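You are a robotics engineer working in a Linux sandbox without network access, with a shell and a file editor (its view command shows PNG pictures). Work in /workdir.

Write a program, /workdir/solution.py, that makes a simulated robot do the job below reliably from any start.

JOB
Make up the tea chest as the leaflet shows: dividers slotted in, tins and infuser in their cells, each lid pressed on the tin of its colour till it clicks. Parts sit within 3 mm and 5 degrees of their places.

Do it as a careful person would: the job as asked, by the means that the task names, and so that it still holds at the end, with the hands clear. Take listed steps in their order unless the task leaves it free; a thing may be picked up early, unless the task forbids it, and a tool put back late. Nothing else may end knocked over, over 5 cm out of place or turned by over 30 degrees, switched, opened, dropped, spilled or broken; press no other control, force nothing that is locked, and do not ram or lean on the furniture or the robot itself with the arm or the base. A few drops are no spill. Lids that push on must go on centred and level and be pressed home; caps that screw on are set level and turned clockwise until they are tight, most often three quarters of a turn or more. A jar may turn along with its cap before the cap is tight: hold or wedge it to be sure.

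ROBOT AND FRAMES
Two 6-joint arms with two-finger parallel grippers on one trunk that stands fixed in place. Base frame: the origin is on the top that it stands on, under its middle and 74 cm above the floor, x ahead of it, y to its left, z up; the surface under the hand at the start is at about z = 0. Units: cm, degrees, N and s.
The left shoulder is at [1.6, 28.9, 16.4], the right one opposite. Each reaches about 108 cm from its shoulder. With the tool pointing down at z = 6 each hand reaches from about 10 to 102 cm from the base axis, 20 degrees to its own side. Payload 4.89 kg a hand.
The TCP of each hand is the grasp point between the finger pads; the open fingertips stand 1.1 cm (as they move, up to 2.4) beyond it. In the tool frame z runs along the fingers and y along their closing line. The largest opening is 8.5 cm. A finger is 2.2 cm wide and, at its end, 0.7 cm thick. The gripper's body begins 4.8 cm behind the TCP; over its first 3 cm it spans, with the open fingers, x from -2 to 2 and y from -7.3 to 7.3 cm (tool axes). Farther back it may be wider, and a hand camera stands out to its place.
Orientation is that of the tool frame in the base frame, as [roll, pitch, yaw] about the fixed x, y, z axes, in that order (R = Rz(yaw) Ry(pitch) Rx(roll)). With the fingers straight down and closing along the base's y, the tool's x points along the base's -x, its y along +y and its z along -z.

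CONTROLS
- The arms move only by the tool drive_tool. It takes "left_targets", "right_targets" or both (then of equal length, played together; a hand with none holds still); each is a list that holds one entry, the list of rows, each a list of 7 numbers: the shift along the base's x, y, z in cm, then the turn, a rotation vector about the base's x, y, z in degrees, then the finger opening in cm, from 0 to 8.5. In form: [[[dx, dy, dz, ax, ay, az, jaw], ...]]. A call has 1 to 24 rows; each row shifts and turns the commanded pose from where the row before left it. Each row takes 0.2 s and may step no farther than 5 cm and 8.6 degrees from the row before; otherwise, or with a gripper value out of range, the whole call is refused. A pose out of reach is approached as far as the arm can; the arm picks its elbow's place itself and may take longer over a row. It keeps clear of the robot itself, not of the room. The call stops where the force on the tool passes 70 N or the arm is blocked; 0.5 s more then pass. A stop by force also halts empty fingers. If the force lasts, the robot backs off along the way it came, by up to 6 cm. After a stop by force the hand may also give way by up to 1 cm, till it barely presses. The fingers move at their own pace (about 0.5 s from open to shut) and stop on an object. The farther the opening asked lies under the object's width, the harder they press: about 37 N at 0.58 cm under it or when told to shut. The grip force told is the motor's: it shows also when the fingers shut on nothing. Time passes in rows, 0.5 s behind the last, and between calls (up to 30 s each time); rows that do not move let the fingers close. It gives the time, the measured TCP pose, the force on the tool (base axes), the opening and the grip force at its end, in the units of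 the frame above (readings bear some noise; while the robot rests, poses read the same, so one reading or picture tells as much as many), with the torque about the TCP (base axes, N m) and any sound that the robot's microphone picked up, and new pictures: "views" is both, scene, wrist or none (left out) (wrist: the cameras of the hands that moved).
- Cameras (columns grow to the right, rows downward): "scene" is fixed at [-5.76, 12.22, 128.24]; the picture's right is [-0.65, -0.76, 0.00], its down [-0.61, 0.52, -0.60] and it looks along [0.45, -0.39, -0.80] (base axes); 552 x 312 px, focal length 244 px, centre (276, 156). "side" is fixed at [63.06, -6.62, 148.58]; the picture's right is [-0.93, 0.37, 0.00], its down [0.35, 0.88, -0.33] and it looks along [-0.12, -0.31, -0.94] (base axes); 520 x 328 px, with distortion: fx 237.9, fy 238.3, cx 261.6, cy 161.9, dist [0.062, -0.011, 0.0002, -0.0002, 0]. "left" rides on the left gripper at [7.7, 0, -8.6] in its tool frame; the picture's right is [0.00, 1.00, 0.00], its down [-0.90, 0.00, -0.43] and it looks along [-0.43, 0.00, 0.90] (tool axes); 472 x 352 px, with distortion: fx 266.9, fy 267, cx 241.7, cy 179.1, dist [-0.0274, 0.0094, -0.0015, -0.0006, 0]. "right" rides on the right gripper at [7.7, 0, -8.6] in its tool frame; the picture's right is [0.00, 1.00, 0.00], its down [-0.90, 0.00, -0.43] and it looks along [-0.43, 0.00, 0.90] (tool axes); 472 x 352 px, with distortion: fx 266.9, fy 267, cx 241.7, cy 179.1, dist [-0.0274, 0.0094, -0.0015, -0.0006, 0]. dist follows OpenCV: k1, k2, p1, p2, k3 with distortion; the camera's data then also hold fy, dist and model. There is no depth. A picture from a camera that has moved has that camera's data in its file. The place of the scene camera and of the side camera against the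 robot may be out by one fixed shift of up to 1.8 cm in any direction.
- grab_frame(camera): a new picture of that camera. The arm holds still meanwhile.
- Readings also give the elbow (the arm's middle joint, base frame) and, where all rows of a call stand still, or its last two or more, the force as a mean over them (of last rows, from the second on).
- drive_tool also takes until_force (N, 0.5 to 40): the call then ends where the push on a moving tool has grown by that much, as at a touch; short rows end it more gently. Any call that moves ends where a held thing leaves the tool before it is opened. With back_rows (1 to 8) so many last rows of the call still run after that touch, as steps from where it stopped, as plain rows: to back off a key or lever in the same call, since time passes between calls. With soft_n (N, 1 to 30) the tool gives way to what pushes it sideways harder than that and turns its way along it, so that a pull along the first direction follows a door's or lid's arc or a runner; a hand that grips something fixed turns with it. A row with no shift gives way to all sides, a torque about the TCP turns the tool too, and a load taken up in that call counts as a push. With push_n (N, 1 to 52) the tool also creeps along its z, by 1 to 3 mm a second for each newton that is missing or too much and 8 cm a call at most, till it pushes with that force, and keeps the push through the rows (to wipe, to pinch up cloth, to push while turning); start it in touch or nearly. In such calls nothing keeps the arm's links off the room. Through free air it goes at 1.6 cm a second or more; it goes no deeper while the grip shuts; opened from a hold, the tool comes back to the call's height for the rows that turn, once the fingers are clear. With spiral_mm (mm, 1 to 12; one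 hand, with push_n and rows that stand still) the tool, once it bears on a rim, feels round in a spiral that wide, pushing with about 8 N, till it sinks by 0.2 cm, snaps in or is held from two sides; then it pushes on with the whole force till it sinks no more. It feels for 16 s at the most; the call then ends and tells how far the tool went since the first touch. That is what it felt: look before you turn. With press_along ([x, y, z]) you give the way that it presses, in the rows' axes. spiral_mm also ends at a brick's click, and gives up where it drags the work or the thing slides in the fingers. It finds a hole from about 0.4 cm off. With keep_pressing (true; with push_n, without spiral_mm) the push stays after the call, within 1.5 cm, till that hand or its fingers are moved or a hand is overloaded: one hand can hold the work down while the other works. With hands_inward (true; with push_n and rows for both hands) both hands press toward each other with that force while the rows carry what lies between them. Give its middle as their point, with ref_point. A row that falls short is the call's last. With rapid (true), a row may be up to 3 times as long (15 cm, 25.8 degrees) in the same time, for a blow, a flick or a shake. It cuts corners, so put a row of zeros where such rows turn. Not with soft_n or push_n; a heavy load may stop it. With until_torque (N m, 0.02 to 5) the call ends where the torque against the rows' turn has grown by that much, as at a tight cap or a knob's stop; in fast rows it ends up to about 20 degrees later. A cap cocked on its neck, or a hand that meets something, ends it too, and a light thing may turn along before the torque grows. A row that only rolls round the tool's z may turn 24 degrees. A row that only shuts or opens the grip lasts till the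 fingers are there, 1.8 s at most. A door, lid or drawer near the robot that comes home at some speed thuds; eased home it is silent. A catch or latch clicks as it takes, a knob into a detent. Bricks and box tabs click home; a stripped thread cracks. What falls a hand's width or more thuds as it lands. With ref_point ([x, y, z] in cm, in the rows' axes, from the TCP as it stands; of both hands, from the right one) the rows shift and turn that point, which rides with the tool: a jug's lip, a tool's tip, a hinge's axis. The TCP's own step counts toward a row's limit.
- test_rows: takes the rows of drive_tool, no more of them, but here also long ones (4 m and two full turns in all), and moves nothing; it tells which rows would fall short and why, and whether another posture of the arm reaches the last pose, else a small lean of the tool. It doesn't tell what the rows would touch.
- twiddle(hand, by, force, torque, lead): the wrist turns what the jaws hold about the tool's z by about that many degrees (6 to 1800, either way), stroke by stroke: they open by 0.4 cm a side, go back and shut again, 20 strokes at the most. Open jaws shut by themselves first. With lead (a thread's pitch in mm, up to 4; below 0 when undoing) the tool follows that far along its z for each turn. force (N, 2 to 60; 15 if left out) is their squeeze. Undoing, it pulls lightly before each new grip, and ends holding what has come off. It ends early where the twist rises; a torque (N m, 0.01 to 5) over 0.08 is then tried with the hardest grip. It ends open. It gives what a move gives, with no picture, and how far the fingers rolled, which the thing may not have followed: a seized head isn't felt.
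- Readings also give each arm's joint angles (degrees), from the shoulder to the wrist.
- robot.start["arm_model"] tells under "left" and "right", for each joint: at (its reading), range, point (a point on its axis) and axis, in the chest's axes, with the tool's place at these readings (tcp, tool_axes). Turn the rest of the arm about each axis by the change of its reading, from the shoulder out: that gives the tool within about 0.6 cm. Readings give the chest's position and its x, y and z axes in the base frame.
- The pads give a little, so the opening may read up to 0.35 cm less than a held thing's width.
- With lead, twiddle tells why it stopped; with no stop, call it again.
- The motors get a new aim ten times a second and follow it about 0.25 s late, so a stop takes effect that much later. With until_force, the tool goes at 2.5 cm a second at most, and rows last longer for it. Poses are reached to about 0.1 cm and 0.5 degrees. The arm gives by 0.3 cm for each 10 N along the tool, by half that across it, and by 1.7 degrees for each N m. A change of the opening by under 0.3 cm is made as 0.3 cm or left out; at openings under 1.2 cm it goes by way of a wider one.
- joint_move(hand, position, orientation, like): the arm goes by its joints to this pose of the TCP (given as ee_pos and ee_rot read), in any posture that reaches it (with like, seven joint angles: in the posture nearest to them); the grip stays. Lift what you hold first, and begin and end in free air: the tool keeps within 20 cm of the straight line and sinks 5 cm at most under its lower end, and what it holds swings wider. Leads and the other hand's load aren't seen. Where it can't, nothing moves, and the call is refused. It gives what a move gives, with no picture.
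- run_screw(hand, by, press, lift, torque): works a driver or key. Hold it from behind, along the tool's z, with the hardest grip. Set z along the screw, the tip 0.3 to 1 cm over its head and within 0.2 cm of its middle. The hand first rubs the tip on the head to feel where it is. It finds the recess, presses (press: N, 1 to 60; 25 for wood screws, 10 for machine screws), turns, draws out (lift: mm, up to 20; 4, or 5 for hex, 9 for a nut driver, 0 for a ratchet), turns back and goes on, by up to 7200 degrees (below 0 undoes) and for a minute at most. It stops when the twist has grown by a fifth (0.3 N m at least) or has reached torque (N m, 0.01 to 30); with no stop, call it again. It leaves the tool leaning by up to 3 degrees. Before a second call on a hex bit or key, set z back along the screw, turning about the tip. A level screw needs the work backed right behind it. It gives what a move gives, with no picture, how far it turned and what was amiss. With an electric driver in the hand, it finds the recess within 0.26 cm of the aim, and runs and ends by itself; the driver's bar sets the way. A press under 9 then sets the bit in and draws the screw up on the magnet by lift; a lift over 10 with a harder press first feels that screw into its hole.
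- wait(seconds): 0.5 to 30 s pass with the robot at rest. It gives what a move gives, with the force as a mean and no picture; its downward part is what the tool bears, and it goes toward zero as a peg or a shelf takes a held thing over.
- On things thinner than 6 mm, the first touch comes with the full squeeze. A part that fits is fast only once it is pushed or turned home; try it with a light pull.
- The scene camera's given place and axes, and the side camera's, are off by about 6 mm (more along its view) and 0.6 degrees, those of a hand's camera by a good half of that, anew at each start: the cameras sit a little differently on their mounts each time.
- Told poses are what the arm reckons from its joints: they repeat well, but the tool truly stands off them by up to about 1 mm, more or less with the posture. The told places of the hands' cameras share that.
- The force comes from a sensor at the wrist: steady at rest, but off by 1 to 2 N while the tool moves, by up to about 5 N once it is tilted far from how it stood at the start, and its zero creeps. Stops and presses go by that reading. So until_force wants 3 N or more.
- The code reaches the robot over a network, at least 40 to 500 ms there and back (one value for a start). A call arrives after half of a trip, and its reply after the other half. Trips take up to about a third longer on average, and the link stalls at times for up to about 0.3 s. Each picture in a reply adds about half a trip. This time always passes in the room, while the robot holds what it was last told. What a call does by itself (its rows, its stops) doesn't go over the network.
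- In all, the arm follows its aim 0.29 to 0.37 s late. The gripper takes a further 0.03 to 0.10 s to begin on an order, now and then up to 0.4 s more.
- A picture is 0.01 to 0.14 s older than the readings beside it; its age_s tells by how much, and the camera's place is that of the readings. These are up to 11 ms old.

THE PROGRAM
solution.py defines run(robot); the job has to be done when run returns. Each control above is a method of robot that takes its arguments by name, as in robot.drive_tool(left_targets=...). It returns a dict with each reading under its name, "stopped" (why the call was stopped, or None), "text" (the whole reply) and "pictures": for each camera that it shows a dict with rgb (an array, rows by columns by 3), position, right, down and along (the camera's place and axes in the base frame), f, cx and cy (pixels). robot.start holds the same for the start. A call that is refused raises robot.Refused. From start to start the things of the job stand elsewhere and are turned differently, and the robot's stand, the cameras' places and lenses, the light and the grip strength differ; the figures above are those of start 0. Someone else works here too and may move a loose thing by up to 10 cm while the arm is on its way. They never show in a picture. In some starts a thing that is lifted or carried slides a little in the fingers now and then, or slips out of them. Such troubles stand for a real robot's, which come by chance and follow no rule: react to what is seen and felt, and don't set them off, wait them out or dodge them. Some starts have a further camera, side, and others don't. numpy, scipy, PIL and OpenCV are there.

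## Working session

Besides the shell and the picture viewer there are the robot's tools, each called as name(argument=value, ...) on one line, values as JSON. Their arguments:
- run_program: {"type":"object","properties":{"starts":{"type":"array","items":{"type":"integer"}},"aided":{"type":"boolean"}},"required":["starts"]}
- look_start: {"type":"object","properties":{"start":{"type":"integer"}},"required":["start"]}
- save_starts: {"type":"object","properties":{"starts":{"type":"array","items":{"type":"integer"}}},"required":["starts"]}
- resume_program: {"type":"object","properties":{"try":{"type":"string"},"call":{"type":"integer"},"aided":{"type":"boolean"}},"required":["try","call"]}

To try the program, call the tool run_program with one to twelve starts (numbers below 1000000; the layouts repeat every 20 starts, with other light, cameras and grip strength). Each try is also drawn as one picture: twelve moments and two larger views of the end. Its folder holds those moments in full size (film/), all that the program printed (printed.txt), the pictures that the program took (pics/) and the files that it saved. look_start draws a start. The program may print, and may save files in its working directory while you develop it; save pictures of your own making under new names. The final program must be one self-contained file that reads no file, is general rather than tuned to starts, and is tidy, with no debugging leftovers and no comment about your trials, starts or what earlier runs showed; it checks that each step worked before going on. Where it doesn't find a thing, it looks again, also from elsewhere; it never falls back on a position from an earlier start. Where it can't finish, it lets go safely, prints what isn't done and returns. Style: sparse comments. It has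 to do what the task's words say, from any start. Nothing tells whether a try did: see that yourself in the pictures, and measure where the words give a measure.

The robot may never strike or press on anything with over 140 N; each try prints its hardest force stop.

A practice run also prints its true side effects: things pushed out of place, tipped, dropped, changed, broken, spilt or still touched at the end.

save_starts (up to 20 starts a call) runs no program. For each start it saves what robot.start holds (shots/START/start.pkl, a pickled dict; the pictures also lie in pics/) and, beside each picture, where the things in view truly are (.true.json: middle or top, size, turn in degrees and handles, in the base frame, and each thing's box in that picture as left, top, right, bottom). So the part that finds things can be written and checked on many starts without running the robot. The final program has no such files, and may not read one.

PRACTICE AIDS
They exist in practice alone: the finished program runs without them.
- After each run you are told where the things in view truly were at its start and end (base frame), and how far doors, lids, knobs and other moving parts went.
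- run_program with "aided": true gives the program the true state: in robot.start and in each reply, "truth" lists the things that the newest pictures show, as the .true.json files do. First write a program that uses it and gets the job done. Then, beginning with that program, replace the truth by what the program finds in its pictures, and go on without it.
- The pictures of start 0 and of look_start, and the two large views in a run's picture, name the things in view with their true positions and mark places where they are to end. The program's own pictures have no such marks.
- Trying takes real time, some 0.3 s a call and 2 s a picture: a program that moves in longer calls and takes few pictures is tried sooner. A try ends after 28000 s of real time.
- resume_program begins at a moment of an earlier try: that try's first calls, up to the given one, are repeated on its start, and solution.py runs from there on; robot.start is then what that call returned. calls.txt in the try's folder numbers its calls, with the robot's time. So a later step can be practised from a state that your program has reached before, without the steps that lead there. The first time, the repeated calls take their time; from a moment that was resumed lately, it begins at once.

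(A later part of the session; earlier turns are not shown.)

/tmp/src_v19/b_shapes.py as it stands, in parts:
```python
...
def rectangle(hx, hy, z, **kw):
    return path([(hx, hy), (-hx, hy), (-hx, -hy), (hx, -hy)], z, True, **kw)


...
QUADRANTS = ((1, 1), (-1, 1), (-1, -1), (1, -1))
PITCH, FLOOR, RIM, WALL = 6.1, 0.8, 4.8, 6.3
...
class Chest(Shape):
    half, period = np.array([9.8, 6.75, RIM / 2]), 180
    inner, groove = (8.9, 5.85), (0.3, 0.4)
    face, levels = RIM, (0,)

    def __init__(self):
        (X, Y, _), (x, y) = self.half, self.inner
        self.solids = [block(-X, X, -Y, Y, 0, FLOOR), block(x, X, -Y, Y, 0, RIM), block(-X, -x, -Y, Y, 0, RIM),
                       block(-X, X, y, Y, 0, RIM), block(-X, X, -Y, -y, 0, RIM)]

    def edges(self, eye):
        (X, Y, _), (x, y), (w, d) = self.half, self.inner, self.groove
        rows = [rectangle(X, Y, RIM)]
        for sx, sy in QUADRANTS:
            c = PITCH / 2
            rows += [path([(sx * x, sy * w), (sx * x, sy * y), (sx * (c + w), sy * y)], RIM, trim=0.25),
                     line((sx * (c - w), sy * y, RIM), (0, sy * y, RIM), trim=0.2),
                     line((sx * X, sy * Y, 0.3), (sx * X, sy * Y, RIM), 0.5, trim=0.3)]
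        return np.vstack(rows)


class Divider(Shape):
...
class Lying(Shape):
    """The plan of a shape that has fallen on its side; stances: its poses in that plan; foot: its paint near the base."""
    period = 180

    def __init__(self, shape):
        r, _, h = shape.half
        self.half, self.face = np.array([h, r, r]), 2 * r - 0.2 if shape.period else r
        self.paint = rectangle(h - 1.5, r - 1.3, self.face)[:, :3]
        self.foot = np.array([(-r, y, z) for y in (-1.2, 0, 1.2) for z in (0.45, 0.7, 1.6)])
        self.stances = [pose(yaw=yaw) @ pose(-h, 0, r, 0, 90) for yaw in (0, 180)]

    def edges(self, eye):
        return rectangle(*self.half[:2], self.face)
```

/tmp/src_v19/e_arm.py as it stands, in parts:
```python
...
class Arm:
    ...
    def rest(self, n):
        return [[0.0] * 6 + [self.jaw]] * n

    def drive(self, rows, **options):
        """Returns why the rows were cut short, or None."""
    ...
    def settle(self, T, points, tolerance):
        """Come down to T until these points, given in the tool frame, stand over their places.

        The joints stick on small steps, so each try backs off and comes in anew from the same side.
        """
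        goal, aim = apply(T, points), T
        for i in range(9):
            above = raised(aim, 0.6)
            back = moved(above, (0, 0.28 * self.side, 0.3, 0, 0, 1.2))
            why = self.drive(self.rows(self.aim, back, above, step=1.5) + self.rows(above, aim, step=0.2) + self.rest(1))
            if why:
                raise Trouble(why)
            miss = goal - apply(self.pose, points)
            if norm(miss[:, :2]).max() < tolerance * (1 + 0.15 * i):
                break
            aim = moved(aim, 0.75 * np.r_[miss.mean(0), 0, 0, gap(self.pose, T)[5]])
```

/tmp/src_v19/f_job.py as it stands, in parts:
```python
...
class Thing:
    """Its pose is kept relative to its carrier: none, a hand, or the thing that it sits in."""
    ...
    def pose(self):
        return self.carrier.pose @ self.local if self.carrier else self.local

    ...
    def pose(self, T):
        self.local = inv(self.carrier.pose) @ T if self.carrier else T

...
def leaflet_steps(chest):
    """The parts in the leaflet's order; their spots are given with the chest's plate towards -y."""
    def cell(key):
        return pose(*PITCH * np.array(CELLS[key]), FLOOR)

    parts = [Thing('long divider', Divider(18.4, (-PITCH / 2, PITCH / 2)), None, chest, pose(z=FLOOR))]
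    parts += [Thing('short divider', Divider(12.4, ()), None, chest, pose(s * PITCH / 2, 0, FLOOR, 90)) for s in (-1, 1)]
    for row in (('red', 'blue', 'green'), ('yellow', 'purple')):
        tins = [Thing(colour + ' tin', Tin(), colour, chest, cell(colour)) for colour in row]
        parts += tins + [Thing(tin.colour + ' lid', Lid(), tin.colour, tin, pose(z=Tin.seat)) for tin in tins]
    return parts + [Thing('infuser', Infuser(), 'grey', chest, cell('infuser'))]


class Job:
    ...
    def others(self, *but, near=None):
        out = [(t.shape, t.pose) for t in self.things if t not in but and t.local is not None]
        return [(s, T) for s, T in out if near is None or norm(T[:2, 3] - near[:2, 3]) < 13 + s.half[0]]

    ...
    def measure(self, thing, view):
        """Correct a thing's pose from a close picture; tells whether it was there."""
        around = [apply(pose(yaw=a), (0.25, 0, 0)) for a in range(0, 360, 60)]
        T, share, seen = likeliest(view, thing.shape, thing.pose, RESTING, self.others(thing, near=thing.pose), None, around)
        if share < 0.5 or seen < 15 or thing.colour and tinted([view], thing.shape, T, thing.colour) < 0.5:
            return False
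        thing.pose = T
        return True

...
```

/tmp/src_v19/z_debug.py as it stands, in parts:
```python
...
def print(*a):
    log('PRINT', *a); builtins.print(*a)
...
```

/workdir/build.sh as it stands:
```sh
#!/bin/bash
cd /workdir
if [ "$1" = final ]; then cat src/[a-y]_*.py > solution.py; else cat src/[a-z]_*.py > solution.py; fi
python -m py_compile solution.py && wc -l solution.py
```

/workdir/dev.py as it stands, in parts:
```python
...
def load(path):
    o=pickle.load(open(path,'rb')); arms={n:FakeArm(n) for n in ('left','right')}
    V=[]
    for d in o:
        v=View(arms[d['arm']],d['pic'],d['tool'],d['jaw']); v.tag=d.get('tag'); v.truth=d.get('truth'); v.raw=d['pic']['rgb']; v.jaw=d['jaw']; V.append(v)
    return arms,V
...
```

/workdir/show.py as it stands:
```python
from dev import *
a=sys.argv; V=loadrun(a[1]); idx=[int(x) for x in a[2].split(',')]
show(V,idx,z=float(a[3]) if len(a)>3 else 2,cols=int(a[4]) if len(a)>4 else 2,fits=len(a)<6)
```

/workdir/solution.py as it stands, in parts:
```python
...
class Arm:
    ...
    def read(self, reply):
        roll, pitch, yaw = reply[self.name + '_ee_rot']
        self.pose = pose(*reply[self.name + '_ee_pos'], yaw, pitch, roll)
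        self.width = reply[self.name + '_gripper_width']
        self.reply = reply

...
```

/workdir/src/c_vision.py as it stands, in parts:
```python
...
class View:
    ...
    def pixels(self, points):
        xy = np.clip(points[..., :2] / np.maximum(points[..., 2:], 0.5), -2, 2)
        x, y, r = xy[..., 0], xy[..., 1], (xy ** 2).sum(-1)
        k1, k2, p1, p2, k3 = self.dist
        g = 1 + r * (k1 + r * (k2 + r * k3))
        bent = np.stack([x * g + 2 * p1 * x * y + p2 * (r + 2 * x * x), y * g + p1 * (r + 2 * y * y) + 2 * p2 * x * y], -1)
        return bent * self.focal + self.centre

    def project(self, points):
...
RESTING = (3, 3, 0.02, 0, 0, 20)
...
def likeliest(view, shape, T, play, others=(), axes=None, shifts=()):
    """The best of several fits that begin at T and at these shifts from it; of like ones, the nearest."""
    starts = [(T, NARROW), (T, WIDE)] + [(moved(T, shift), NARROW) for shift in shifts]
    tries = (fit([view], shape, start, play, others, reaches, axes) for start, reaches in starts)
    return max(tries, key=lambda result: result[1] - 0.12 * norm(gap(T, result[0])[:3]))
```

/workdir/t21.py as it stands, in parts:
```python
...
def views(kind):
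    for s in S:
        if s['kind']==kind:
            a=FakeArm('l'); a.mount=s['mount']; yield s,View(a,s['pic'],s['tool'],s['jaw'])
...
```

```bash
cd /workdir; n=$(grep -n "PRINT blue lid" runs/031_start18/log.txt | head -1 | cut -d: -f1); sed -n "$((n-22)),$((n+14))p" runs/031_start18/log.txt | grep -v "test .* every row" | sed -e 's/  */ /g' -e 's/ M \[[^]]*\]//' | cut -c1-210; grep -n "RECOGNISE blue lid" -A8 runs/031_start18/log.txt | tail -30 | cut -c1-200
```

```text
 view 53
 fit Lid [53] [ 21.85 -26.44 2. 0. 0. 0. ] d [ 0.01 0.03 -0. 0. 0. 0. ] share 0.85 seen 89
 fit Lid [53] [ 21.85 -26.44 2. 0. 0. 0. ] d [ 0.01 0.03 -0. 0. 0. 0. ] share 0.85 seen 89
 fit Lid [53] [ 21.85 -26.44 2. 0. 0. 0. ] d [-0.24 0.03 -0. 0. 0. 0. ] share 0.85 seen 89
 fit Lid [53] [ 21.85 -26.44 2. 0. 0. 0. ] d [-0.12 -0.19 -0. 0. 0. 0. ] share 0.85 seen 89
 fit Lid [53] [ 21.85 -26.44 2. 0. 0. 0. ] d [ 0.13 -0.19 -0. 0. 0. 0. ] share 0.85 seen 89
 fit Lid [53] [ 21.85 -26.44 2. 0. 0. 0. ] d [ 0.26 0.03 -0. 0. 0. 0. ] share 0.85 seen 89
 fit Lid [53] [ 21.85 -26.44 2. 0. 0. 0. ] d [ 0.13 0.24 -0. 0. 0. 0. ] share 0.85 seen 89
 fit Lid [53] [ 21.85 -26.44 2. 0. 0. 0. ] d [-0.12 0.24 -0. 0. 0. 0. ] share 0.85 seen 89
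 #308 t694 r 5 [ 0.01 0.03 -0.5 ] -> [ 22.3 -26.47 9.69 -0.3 9.9 -0. ] w 5.58 g 0.1 F [0.0, -0.3, 0.5] 
 #309 t697 r 10 [-0.05 0.02 -5. ] {'until_force': 6} -> [ 22.24 -26.45 4.69 -0.3 9.9 -0. ] w 5.58 g 0.1 F [0.4, -0.2, 0.0] 
 #310 t698 r 3 [0. 0. 0.] -> [ 22.24 -26.45 4.71 -0.2 9.9 -0. ] w 4.08 g 35.3 F [0.2, -0.7, -0.2] 
 #311 t700 r 2 [0. 0. 0.] {'views': 'wrist'} -> [ 22.24 -26.45 4.71 -0.2 9.9 -0. ] w 4.08 g 34.9 F [-0.3, -0.5, -0.1] 
 view 54 ('truth-belief', array([-0.05, 0.05, 0.05]), 'tilt', 0, [2.0, 3.5])
 fit Lid [54] [ 21.85 -26.47 2. -0.2 0. -0. ] d [-0. -0.02 -0. 0. 0. -0. ] share 0.62 seen 58
 fit Lid [54] [ 21.83 -26.46 1.88 -0.2 0. -0. ] d [-0.02 0.01 -0.12 -0. -0. -0. ] share 0.75 seen 60
 fit Lid [54] [ 21.83 -26.46 1.88 -0.2 0. -0. ] d [-0.02 0.01 -0.12 -0. -0. -0. ] share 0.76 seen 60
 APPARENT blue lid held [0.07 0.01 0.1 0.76]
 #312 t702 r 4 [0. 0. 1.6] {'until_force': 14} -> [ 22.23 -26.44 6.28 -0.2 9.9 -0. ] w 4.08 g 35.2 F [-0.2, -0.3, -1.0] 
PUT blue lid
 #314 t705 r 21 [14.17 27.4 7.09] -> [ 25.43 -20.33 13.34 10.4 10.2 -0.2 ] w 3.2 g 0.0 F [0.1, -0.9, -0.3] stopped in row 10 (right hand): the held thing left the tool; the commanded pose is now the measured on
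PRINT blue lid: stopped in row 10 (right hand): the held thing left the tool; the commanded pose is now the measured one
RECOVER blue lid
 #315 t707 r 3 [0. 0. 0.] -> [ 25.44 -20.33 13.33 10.4 10.2 -0.2 ] w 3.2 g 0.2 F [0.0, -0.8, -0.3] 
 #316 t709 r 3 [0. 0. 0.] -> [ 25.44 -20.33 13.33 10.4 10.2 -0.2 ] w 3.81 g 0.0 F [-0.2, -1.1, -0.4] 
 #317 t711 r 6 [0. 0. 6.] -> [ 25.44 -20.33 19.34 10.4 10.2 -0.2 ] w 3.81 g 0.1 F [-0.3, 0.1, -1.1] 
 #318 t715 r 15 [ 10.56 -29.67 6.66] -> [ 36.04 -49.96 25.94 -0. 0. -0. ] w 3.81 g 0.1 F [-0.6, 0.3, -0.5] 
 #320 t719 l 12 [ -3.05 -20.03 6.99] -> [32.98 29.94 32.92 0.1 24.9 0.2 ] w 8.3 g 0.0 F [-0.5, 0.7, 0.7] 
 #321 t720 l 2 [0. 0. 0.] {'views': 'wrist'} -> [32.98 29.94 32.91 0.1 24.9 0.2 ] w 8.3 g 0.0 F [-0.9, 0.3, 0.4] 
 view 55
 #323 t724 l 11 [ 4.97 -17.96 0.01] -> [37.9 11.97 32.88 -0.2 24.7 -0.1 ] w 8.3 g 0.0 F [-0.6, 0.9, 0.4] 
 #324 t725 l 2 [0. 0. 0.] {'views': 'wrist'} -> [37.9 11.98 32.88 -0.2 24.7 -0.1 ] w 8.3 g 0.0 F [-0.2, 1.0, 0.0] 
 view 56
146:RECOGNISE blue lid   
147-    fit Lid [0, 1, 2, 3, 4, 5]  [ 21.84 -26.47   2.     0.     0.     0.  ] d [-0.01  0.06 -0.    0.    0.    0.  ] share 0.82 seen 402
148-    fit Lid [0, 1, 2, 3, 4, 5]  [ 21.72 -26.85   0.     0.     0.     0.  ] d [ 0.12 -0.2   0.    0.    0.    0.  ] share 0.42 seen 434
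149-RECOGNISE green lid   
150-    fit Lid [0, 1, 2, 3, 4, 5]  [ 27.89 -22.81   2.     0.     0.     0.  ] d [ 0.04 -0.04 -0.    0.    0.    0.  ] share 0.80 seen 465
151-    fit Lid [0, 1, 2, 3, 4, 5]  [ 27.8  -23.18   0.     0.     0.     0.  ] d [ 0.08 -0.16  0.    0.    0.    0.  ] share 0.39 seen 485
152-RECOGNISE yellow lid   
153-    fit Lid [0, 1, 2, 3, 4, 5]  [ 21.76 -34.06   2.     0.     0.     0.  ] d [-0.09 -0.03 -0.    0.    0.    0.  ] share 0.80 seen 392
154-    fit Lid [0, 1, 2, 3, 4, 5]  [ 55.98 -18.29   2.     0.     0.     0.  ] d [ 0.01 -0.14 -0.    0.    0.    0.  ] share 0.54 seen 237
--
884:RECOGNISE blue lid   
885-    fit Lid [55, 56, 57, 58, 59, 60]  [ 23.06 -24.84   2.     0.     0.     0.  ] d [-0.04 -0.06 -0.    0.    0.    0.  ] share 0.82 seen 434
886-    fit Lid [55, 56, 57, 58, 59, 60]  [ 22.93 -25.17   0.     0.     0.     0.  ] d [-0.04 -0.27  0.    0.    0.    0.  ] share 0.41 seen 458
887-RECOGNISE green lid   
888-    fit Lid [55, 56, 57, 58, 59, 60]  [ 27.93 -22.8    2.     0.     0.     0.  ] d [-0.05 -0.03  0.    0.    0.    0.  ] share 0.81 seen 462
889-    fit Lid [55, 56, 57, 58, 59, 60]  [ 27.76 -23.12   0.     0.     0.     0.  ] d [ 0.04 -0.09  0.    0.    0.    0.  ] share 0.40 seen 485
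890-RECOGNISE yellow lid   
891-    fit Lid [55, 56, 57, 58, 59, 60]  [ 21.78 -34.03   2.     0.     0.     0.  ] d [-0.07 -0.   -0.    0.    0.    0.  ] share 0.81 seen 391
892-    fit Lid [55, 56, 57, 58, 59, 60]  [ 56.27 -18.23   2.     0.     0.     0.  ] d [ 0.3  -0.08  0.    0.    0.    0.  ] share 0.57 seen 234
--
906:RECOGNISE blue lid   
907-    fit Lid [61, 62]  [ 22.98 -24.86   2.     0.     0.     0.  ] d [-0.18  0.01 -0.    0.    0.    0.  ] share 0.74 seen 179
908-    fit Lid [61, 62]  [ 23.09 -25.29   0.     0.     0.     0.  ] d [ 0.05 -0.3   0.    0.    0.    0.  ] share 0.60 seen 181
909-PICK blue lid
910-  #344 test right every row is in reach
911-  #345 t787 r 11 [ -8.09   7.   -16.82]  -> [ 23.   -24.92  10.16  15.     0.    -0.2 ] w 6.6 g 0.0 F [0.4, -0.5, 0.1] M [0.12, 0.07, 0.0]  
912-  #346 t788 r 2 [0. 0. 0.] {'views': 'wrist'} -> [ 23.   -24.92  10.16  15.     0.    -0.2 ] w 6.6 g 0.0 F [0.3, -0.6, -0.1] M [0.15, 0.05, 0.01]  
913-  view 63
914-    fit Lid [63]  [ 23.02 -24.86   2.     0.     0.     0.  ] d [ 0.05 -0.   -0.    0.    0.    0.  ] share 0.83 seen 90
```

```bash
cd /workdir; cat > t28.py <<'E'
from dev import *
V=pickle.load(open('runs/031_start25/views.pkl','rb'))
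for i,v in enumerate(V):
    for t in v['truth'] or []:
        if t['name'].startswith('green') and 'lid' in t['name']: print(i, v['call'], t['centre'], t['tilt'])
E
python t28.py | awk '{k=$3$4$5; if (k!=p) print; p=k}'; grep -n "RECOGNISE green lid" -A2 runs/031_start25/log.txt | cut -c1-150; python show.py runs/031_start25 50,54,55,56 1.3 2 nofit
```

```text
0 6 [28.4, -27.5, 2.8] 0
51 272 [36.6, -30.1, 2.8] 0
61 306 [30.2, 1.1, 11.3] 0
62 315 [27.3, -2.4, 8.3] 0
63 323 [27.3, -2.4, 8.2] 0
148:RECOGNISE green lid   
149-    fit Lid [0, 1, 2, 3, 4, 5]  [ 28.35 -27.52   1.99   0.     0.     0.  ] d [-0.    0.   -0.01  0.    0.    0.  ] share 0.82 seen 395
150-    fit Lid [0, 1, 2, 3, 4, 5]  [ 28.22 -27.94   0.     0.     0.     0.  ] d [-0.01 -0.16  0.    0.    0.    0.  ] share 0.44 seen 422
--
748:RECOGNISE green lid   
749-    fit Lid [51, 52, 53, 54, 55, 56]  [ 36.6  -30.22   2.     0.     0.     0.  ] d [-0.   -0.07 -0.    0.    0.    0.  ] share 0.85 seen 386
750-    fit Lid [51, 52, 53, 54, 55, 56]  [ 36.68 -30.68   0.     0.     0.     0.  ] d [-0.04 -0.28  0.    0.    0.    0.  ] share 0.52 seen 384
--
768:RECOGNISE green lid   
769-    fit Lid [57, 58]  [ 36.64 -30.25   2.     0.     0.     0.  ] d [ 0.07  0.   -0.    0.    0.    0.  ] share 0.76 seen 180
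770-    fit Lid [57, 58]  [ 36.69 -30.58   0.     0.     0.     0.  ] d [-0.01 -0.21  0.    0.    0.    0.  ] share 0.60 seen 180Traceback (most recent call last):
  File "/workdir/show.py", line 2, in <module>
    a=sys.argv; V=loadrun(a[1]); idx=[int(x) for x in a[2].split(',')]
                  ~~~~~~~^^^^^^
  File "/workdir/dev.py", line 50, in loadrun
    o=pickle.load(open(f'/workdir/runs/{d}/views.pkl','rb')); V=[]
                  ~~~~^^^^^^^^^^^^^^^^^^^^^^^^^^^^^^^^^^^^^
FileNotFoundError: [Errno 2] No such file or directory: '/workdir/runs/runs/031_start25/views.pkl'
```

View /workdir/v/a.png

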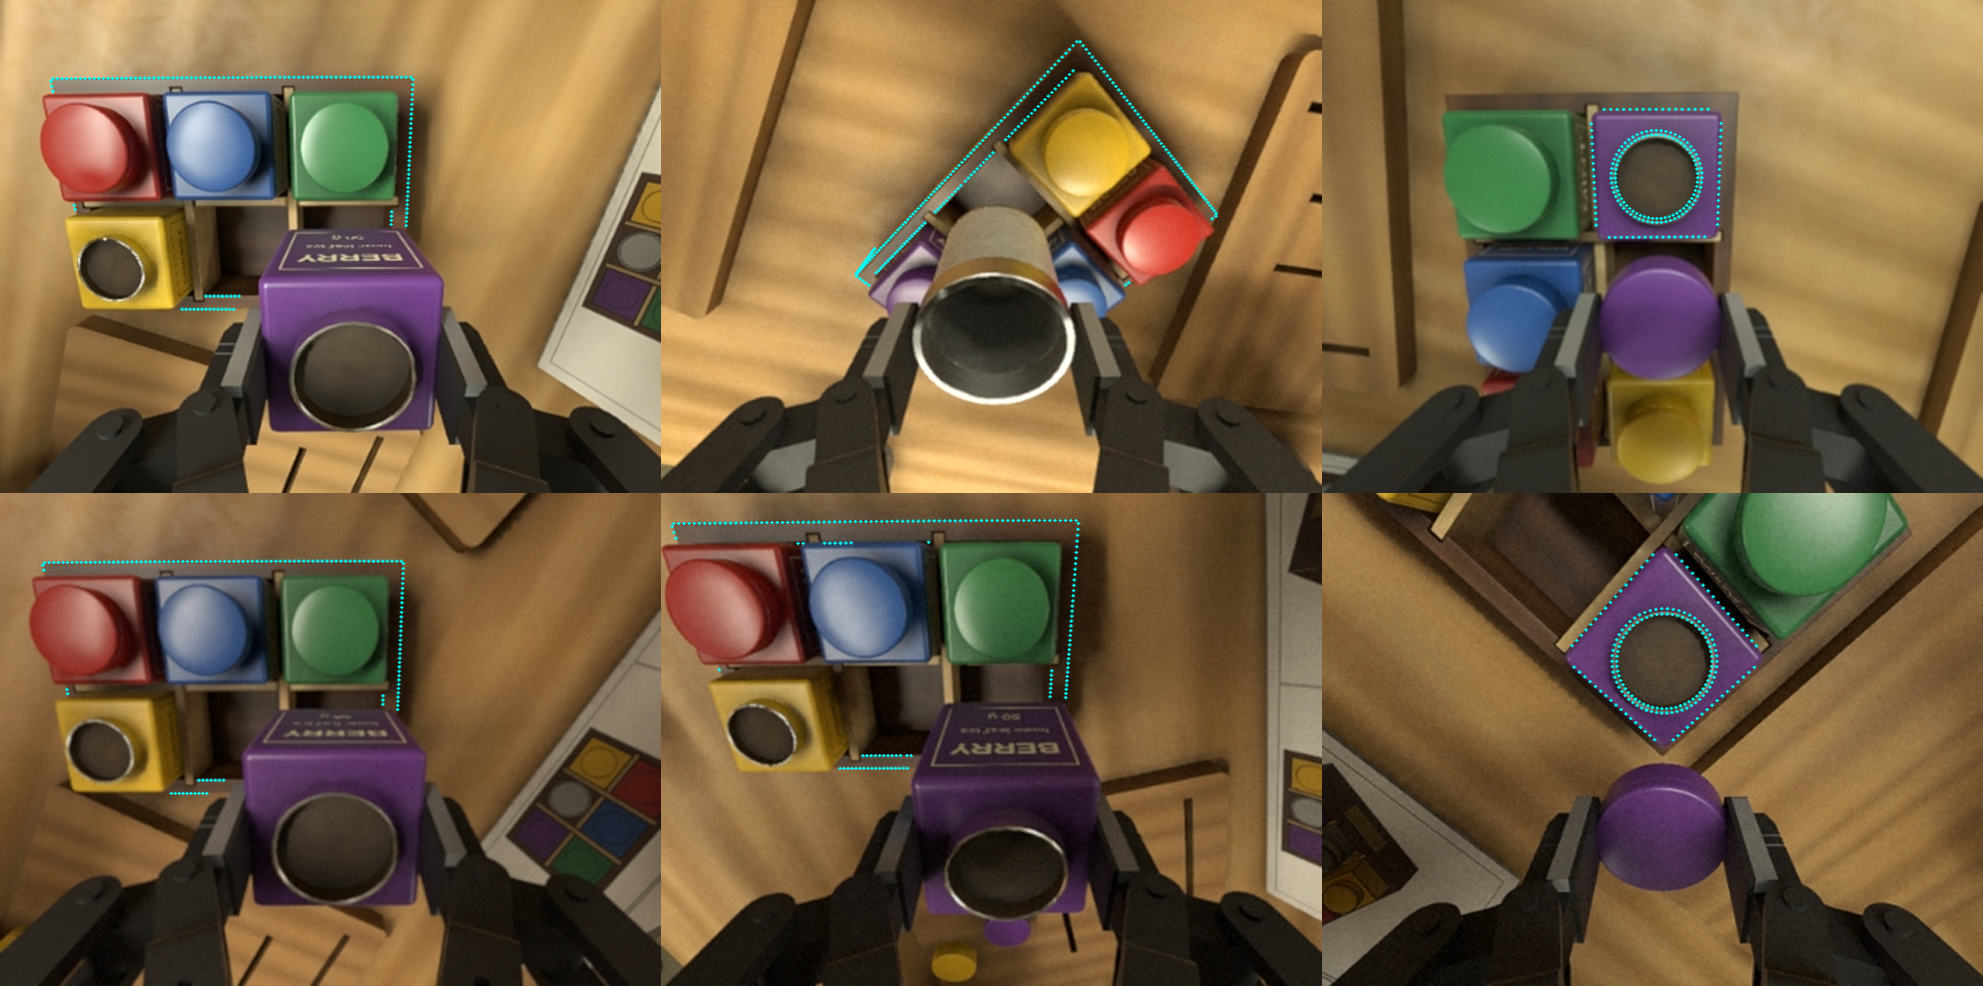

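```bash
cd /workdir; grep -H -E "left the tool|did not come up|amiss|not to be seen|given up|fallen" runs/*/printed.txt | sed -e 's/printed.txt//' -e 's/; the commanded.*//' | cut -c1-130; echo; grep -h "slid" runs/0[123]*/printed.txt | sort | uniq -c; ls runs | wc -l
```

```text
runs/013_start0/:<run_path>.Trouble: stopped in row 7 (left hand): the held thing left the tool
runs/014_start0/:blue tin: stopped in row 5 (left hand): the held thing left the tool
runs/014_start4/:red tin: stopped in row 7 (left hand): the held thing left the tool
runs/017_start11/:short divider: given up
runs/017_start12/:short divider: given up
runs/017_start2/:long divider: given up
runs/017_start3/:infuser: stopped in row 12 (left hand): the held thing left the tool
runs/017_start6/:purple tin: stopped in row 4 (left hand): the held thing left the tool
runs/023_start13/:infuser: stopped in row 6 (left hand): the held thing left the tool
runs/023_start13/:infuser: the infuser is not to be seen
runs/023_start13/:infuser: the infuser is not to be seen
runs/023_start13/:infuser: the infuser is not to be seen
runs/023_start13/:infuser: the infuser is not to be seen
runs/023_start13/:infuser: the infuser is not to be seen
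runs/023_start13/:infuser: the infuser is not to be seen
runs/023_start13/:infuser: the infuser is not to be seen
runs/023_start13/:infuser: the infuser is not to be seen
runs/023_start13/:infuser: the infuser is not to be seen
runs/023_start13/:infuser: the infuser is not to be seen
runs/023_start13/:infuser: the infuser is not to be seen
runs/023_start13/:infuser: the infuser is not to be seen
runs/023_start13/:infuser: the infuser is not to be seen
runs/023_start13/:infuser: given up
runs/028_start13/:infuser: it has fallen over and must be stood up first
runs/029_start13/:purple tin: it has fallen over and must be stood up first
runs/029_start13/:purple tin: stopped in row 6 (left hand): the held thing left the tool
runs/029_start13/:    raise Trouble(f'{name}: given up')
runs/029_start13/:<run_path>.Trouble: purple tin: given up
runs/030_start13/:purple tin: it has fallen over and must be stood up first
runs/030_start13/:infuser: it has fallen over and must be stood up first
runs/031_start18/:blue lid: stopped in row 10 (right hand): the held thing left the tool
runs/031_start25/:green lid: the grip is amiss
runs/031_start29/:infuser: stopped in row 11 (left hand): the held thing left the tool

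      1 blue tin: it slid in the fingers
     20 long divider: it slid in the fingers
      2 purple tin: it slid in the fingers
     15 short divider: it slid in the fingers
      1 yellow lid: it slid in the fingers
      1 yellow tin: it slid in the fingers
62
```

```bash
cd /workdir; ls runs | tr '\n' ' '; head -5 runs/031_start18/calls.txt; ls runs/031_start18/pics | head -5; ls runs/031_start18/pics | wc -l; df -h /workdir | tail -1
```

```text
002_start0 003_start0 004_start0 005_start0 005_start1 005_start15 005_start4 005_start5 005_start9 006_start0 006_start13 006_start5 006_start9 007_start0 008_start0 009_start0 010_start0 011_start0 012_start0 013_start0 014_start0 014_start1 014_start15 014_start4 014_start5 014_start9 015_start9 016_start9 017_start10 017_start11 017_start12 017_start2 017_start3 017_start6 017_start7 017_start8 018_start3 019_start3 020_start3 021_start3 022_start3 023_start11 023_start12 023_start13 023_start14 023_start16 023_start2 024_start13 025_start13 026_start13 027_start13 028_start13 029_start13 030_start13 031_start17 031_start18 031_start19 031_start23 031_start24 031_start25 031_start29 031_start35 1 5.5 s drive_tool
2 9.3 s drive_tool
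3 11.7 s drive_tool
4 12.1 s test_rows
5 15.4 s drive_tool
000_left.json
000_left.png
000_right.json
000_right.png
000_scene.json
190
/dev/vda        252G  4.1G   78G   6% /
```

```bash
cd /workdir; python - <<'E'
import re
p='src/b_shapes.py'; s=open(p).read()
s=s.replace("inner, groove = (8.9, 5.85), (0.3, 0.4)","inner, groove = (8.9, 5.85), 0.3")
s=s.replace("""        (X, Y, _), (x, y), (w, d) = self.half, self.inner, self.groove
        rows = [rectangle(X, Y, RIM)]
        for sx, sy in QUADRANTS:
            c = PITCH / 2
""","""        (X, Y, _), (x, y), w, c = self.half, self.inner, self.groove, PITCH / 2
        rows = [rectangle(X, Y, RIM)]
        for sx, sy in QUADRANTS:
""")
open(p,'w').write(s)
E
./build.sh final; awk 'length>120{print FILENAME": "FNR": "length}' solution.py; python - <<'E'
import ast,collections
src=open('/workdir/solution.py').read(); t=ast.parse(src)
loads=collections.Counter()
for n in ast.walk(t):
    if isinstance(n,ast.Name) and isinstance(n.ctx,ast.Load): loads[n.id]+=1
    if isinstance(n,ast.Attribute) and isinstance(n.ctx,ast.Load): loads[n.attr]+=1
for n in ast.walk(t):
    if isinstance(n,(ast.FunctionDef,ast.ClassDef)) and not loads[n.name] and not n.name.startswith('__'): print('unused def',n.name)
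    if isinstance(n,ast.Name) and isinstance(n.ctx,ast.Store) and not loads[n.id] and n.id!='_': print('unused name',n.id,n.lineno)
    if isinstance(n,ast.Attribute) and isinstance(n.ctx,ast.Store) and not loads[n.attr]: print('unused attr',n.attr,n.lineno)
for f in ast.walk(t):
    if isinstance(f,ast.FunctionDef):
        l={n.id for n in ast.walk(f) if isinstance(n,ast.Name) and isinstance(n.ctx,ast.Load)}
        s={n.id for n in ast.walk(f) if isinstance(n,ast.Name) and isinstance(n.ctx,ast.Store)}|{a.arg for a in f.args.args}
        u=s-l-{'_','self'}
        if u: print(f.name,f.lineno,u)
E
```

```text
1126 solution.py
solution.py: 248: 122
solution.py: 317: 123
solution.py: 634: 121
solution.py: 692: 121
solution.py: 870: 125
unused def run
edges 161 {'eye'}
edges 180 {'eye'}
edges 258 {'eye'}
```

```bash
cd /workdir; for n in 248 317 634 692 870; do sed -n ${n}p solution.py; done; python - <<'E'
def sub(p,a,b):
    s=open(p).read(); assert s.count(a)==1,(p,a); open(p,'w').write(s.replace(a,b))
sub('src/b_shapes.py','''"""The plan of a shape that has fallen on its side; stances: its poses in that plan; foot: its paint near the base."""''',
 '''"""The plan of a shape that has fallen on its side; stances: its poses in that plan; foot: its lowest paint."""''')
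sub('src/c_vision.py','''        bent = np.stack([x * g + 2 * p1 * x * y + p2 * (r + 2 * x * x), y * g + p1 * (r + 2 * y * y) + 2 * p2 * x * y], -1)
''','''        bent = np.stack([x * g + 2 * p1 * x * y + p2 * (r + 2 * x * x),
                         y * g + 2 * p2 * x * y + p1 * (r + 2 * y * y)], -1)
''')
sub('src/e_arm.py','''            why = self.drive(self.rows(self.aim, back, above, step=1.5) + self.rows(above, aim, step=0.2) + self.rest(1))
''','''            rows = self.rows(self.aim, back, above, step=1.5) + self.rows(above, aim, step=0.2)
            why = self.drive(rows + self.rest(1))
''')
sub('src/f_job.py','''    parts += [Thing('short divider', Divider(12.4, ()), None, chest, pose(s * PITCH / 2, 0, FLOOR, 90)) for s in (-1, 1)]
''','''    for x in (-PITCH / 2, PITCH / 2):
        parts.append(Thing('short divider', Divider(12.4, ()), None, chest, pose(x, 0, FLOOR, 90)))
''')
sub('src/f_job.py','''        T, share, seen = likeliest(view, thing.shape, thing.pose, RESTING, self.others(thing, near=thing.pose), None, around)
''','''        others = self.others(thing, near=thing.pose)
        T, share, seen = likeliest(view, thing.shape, thing.pose, RESTING, others, None, around)
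''')
E
./build.sh final; awk 'length>120{print FILENAME": "FNR": "length}' solution.py; grep -n "#" solution.py; rm -rf /tmp/src_v20; cp -r src /tmp/src_v20; cp solution.py /tmp/final_v20.py
```

```text
    """The plan of a shape that has fallen on its side; stances: its poses in that plan; foot: its paint near the base."""
        bent = np.stack([x * g + 2 * p1 * x * y + p2 * (r + 2 * x * x), y * g + p1 * (r + 2 * y * y) + 2 * p2 * x * y], -1)
            why = self.drive(self.rows(self.aim, back, above, step=1.5) + self.rows(above, aim, step=0.2) + self.rest(1))
    parts += [Thing('short divider', Divider(12.4, ()), None, chest, pose(s * PITCH / 2, 0, FLOOR, 90)) for s in (-1, 1)]
        T, share, seen = likeliest(view, thing.shape, thing.pose, RESTING, self.others(thing, near=thing.pose), None, around)
1130 solution.py
76:# Shapes: each has its origin in the middle of its underside, z up.
262:# Vision
518:# Arms
645:# The job
717:    # Getting about
772:    # Finding things
893:    # Handling
939:        # The pads centre the part and lay it flat against themselves.
953:            # Jaws that open on a seated lid can jolt it into latching before it is pressed home.
```

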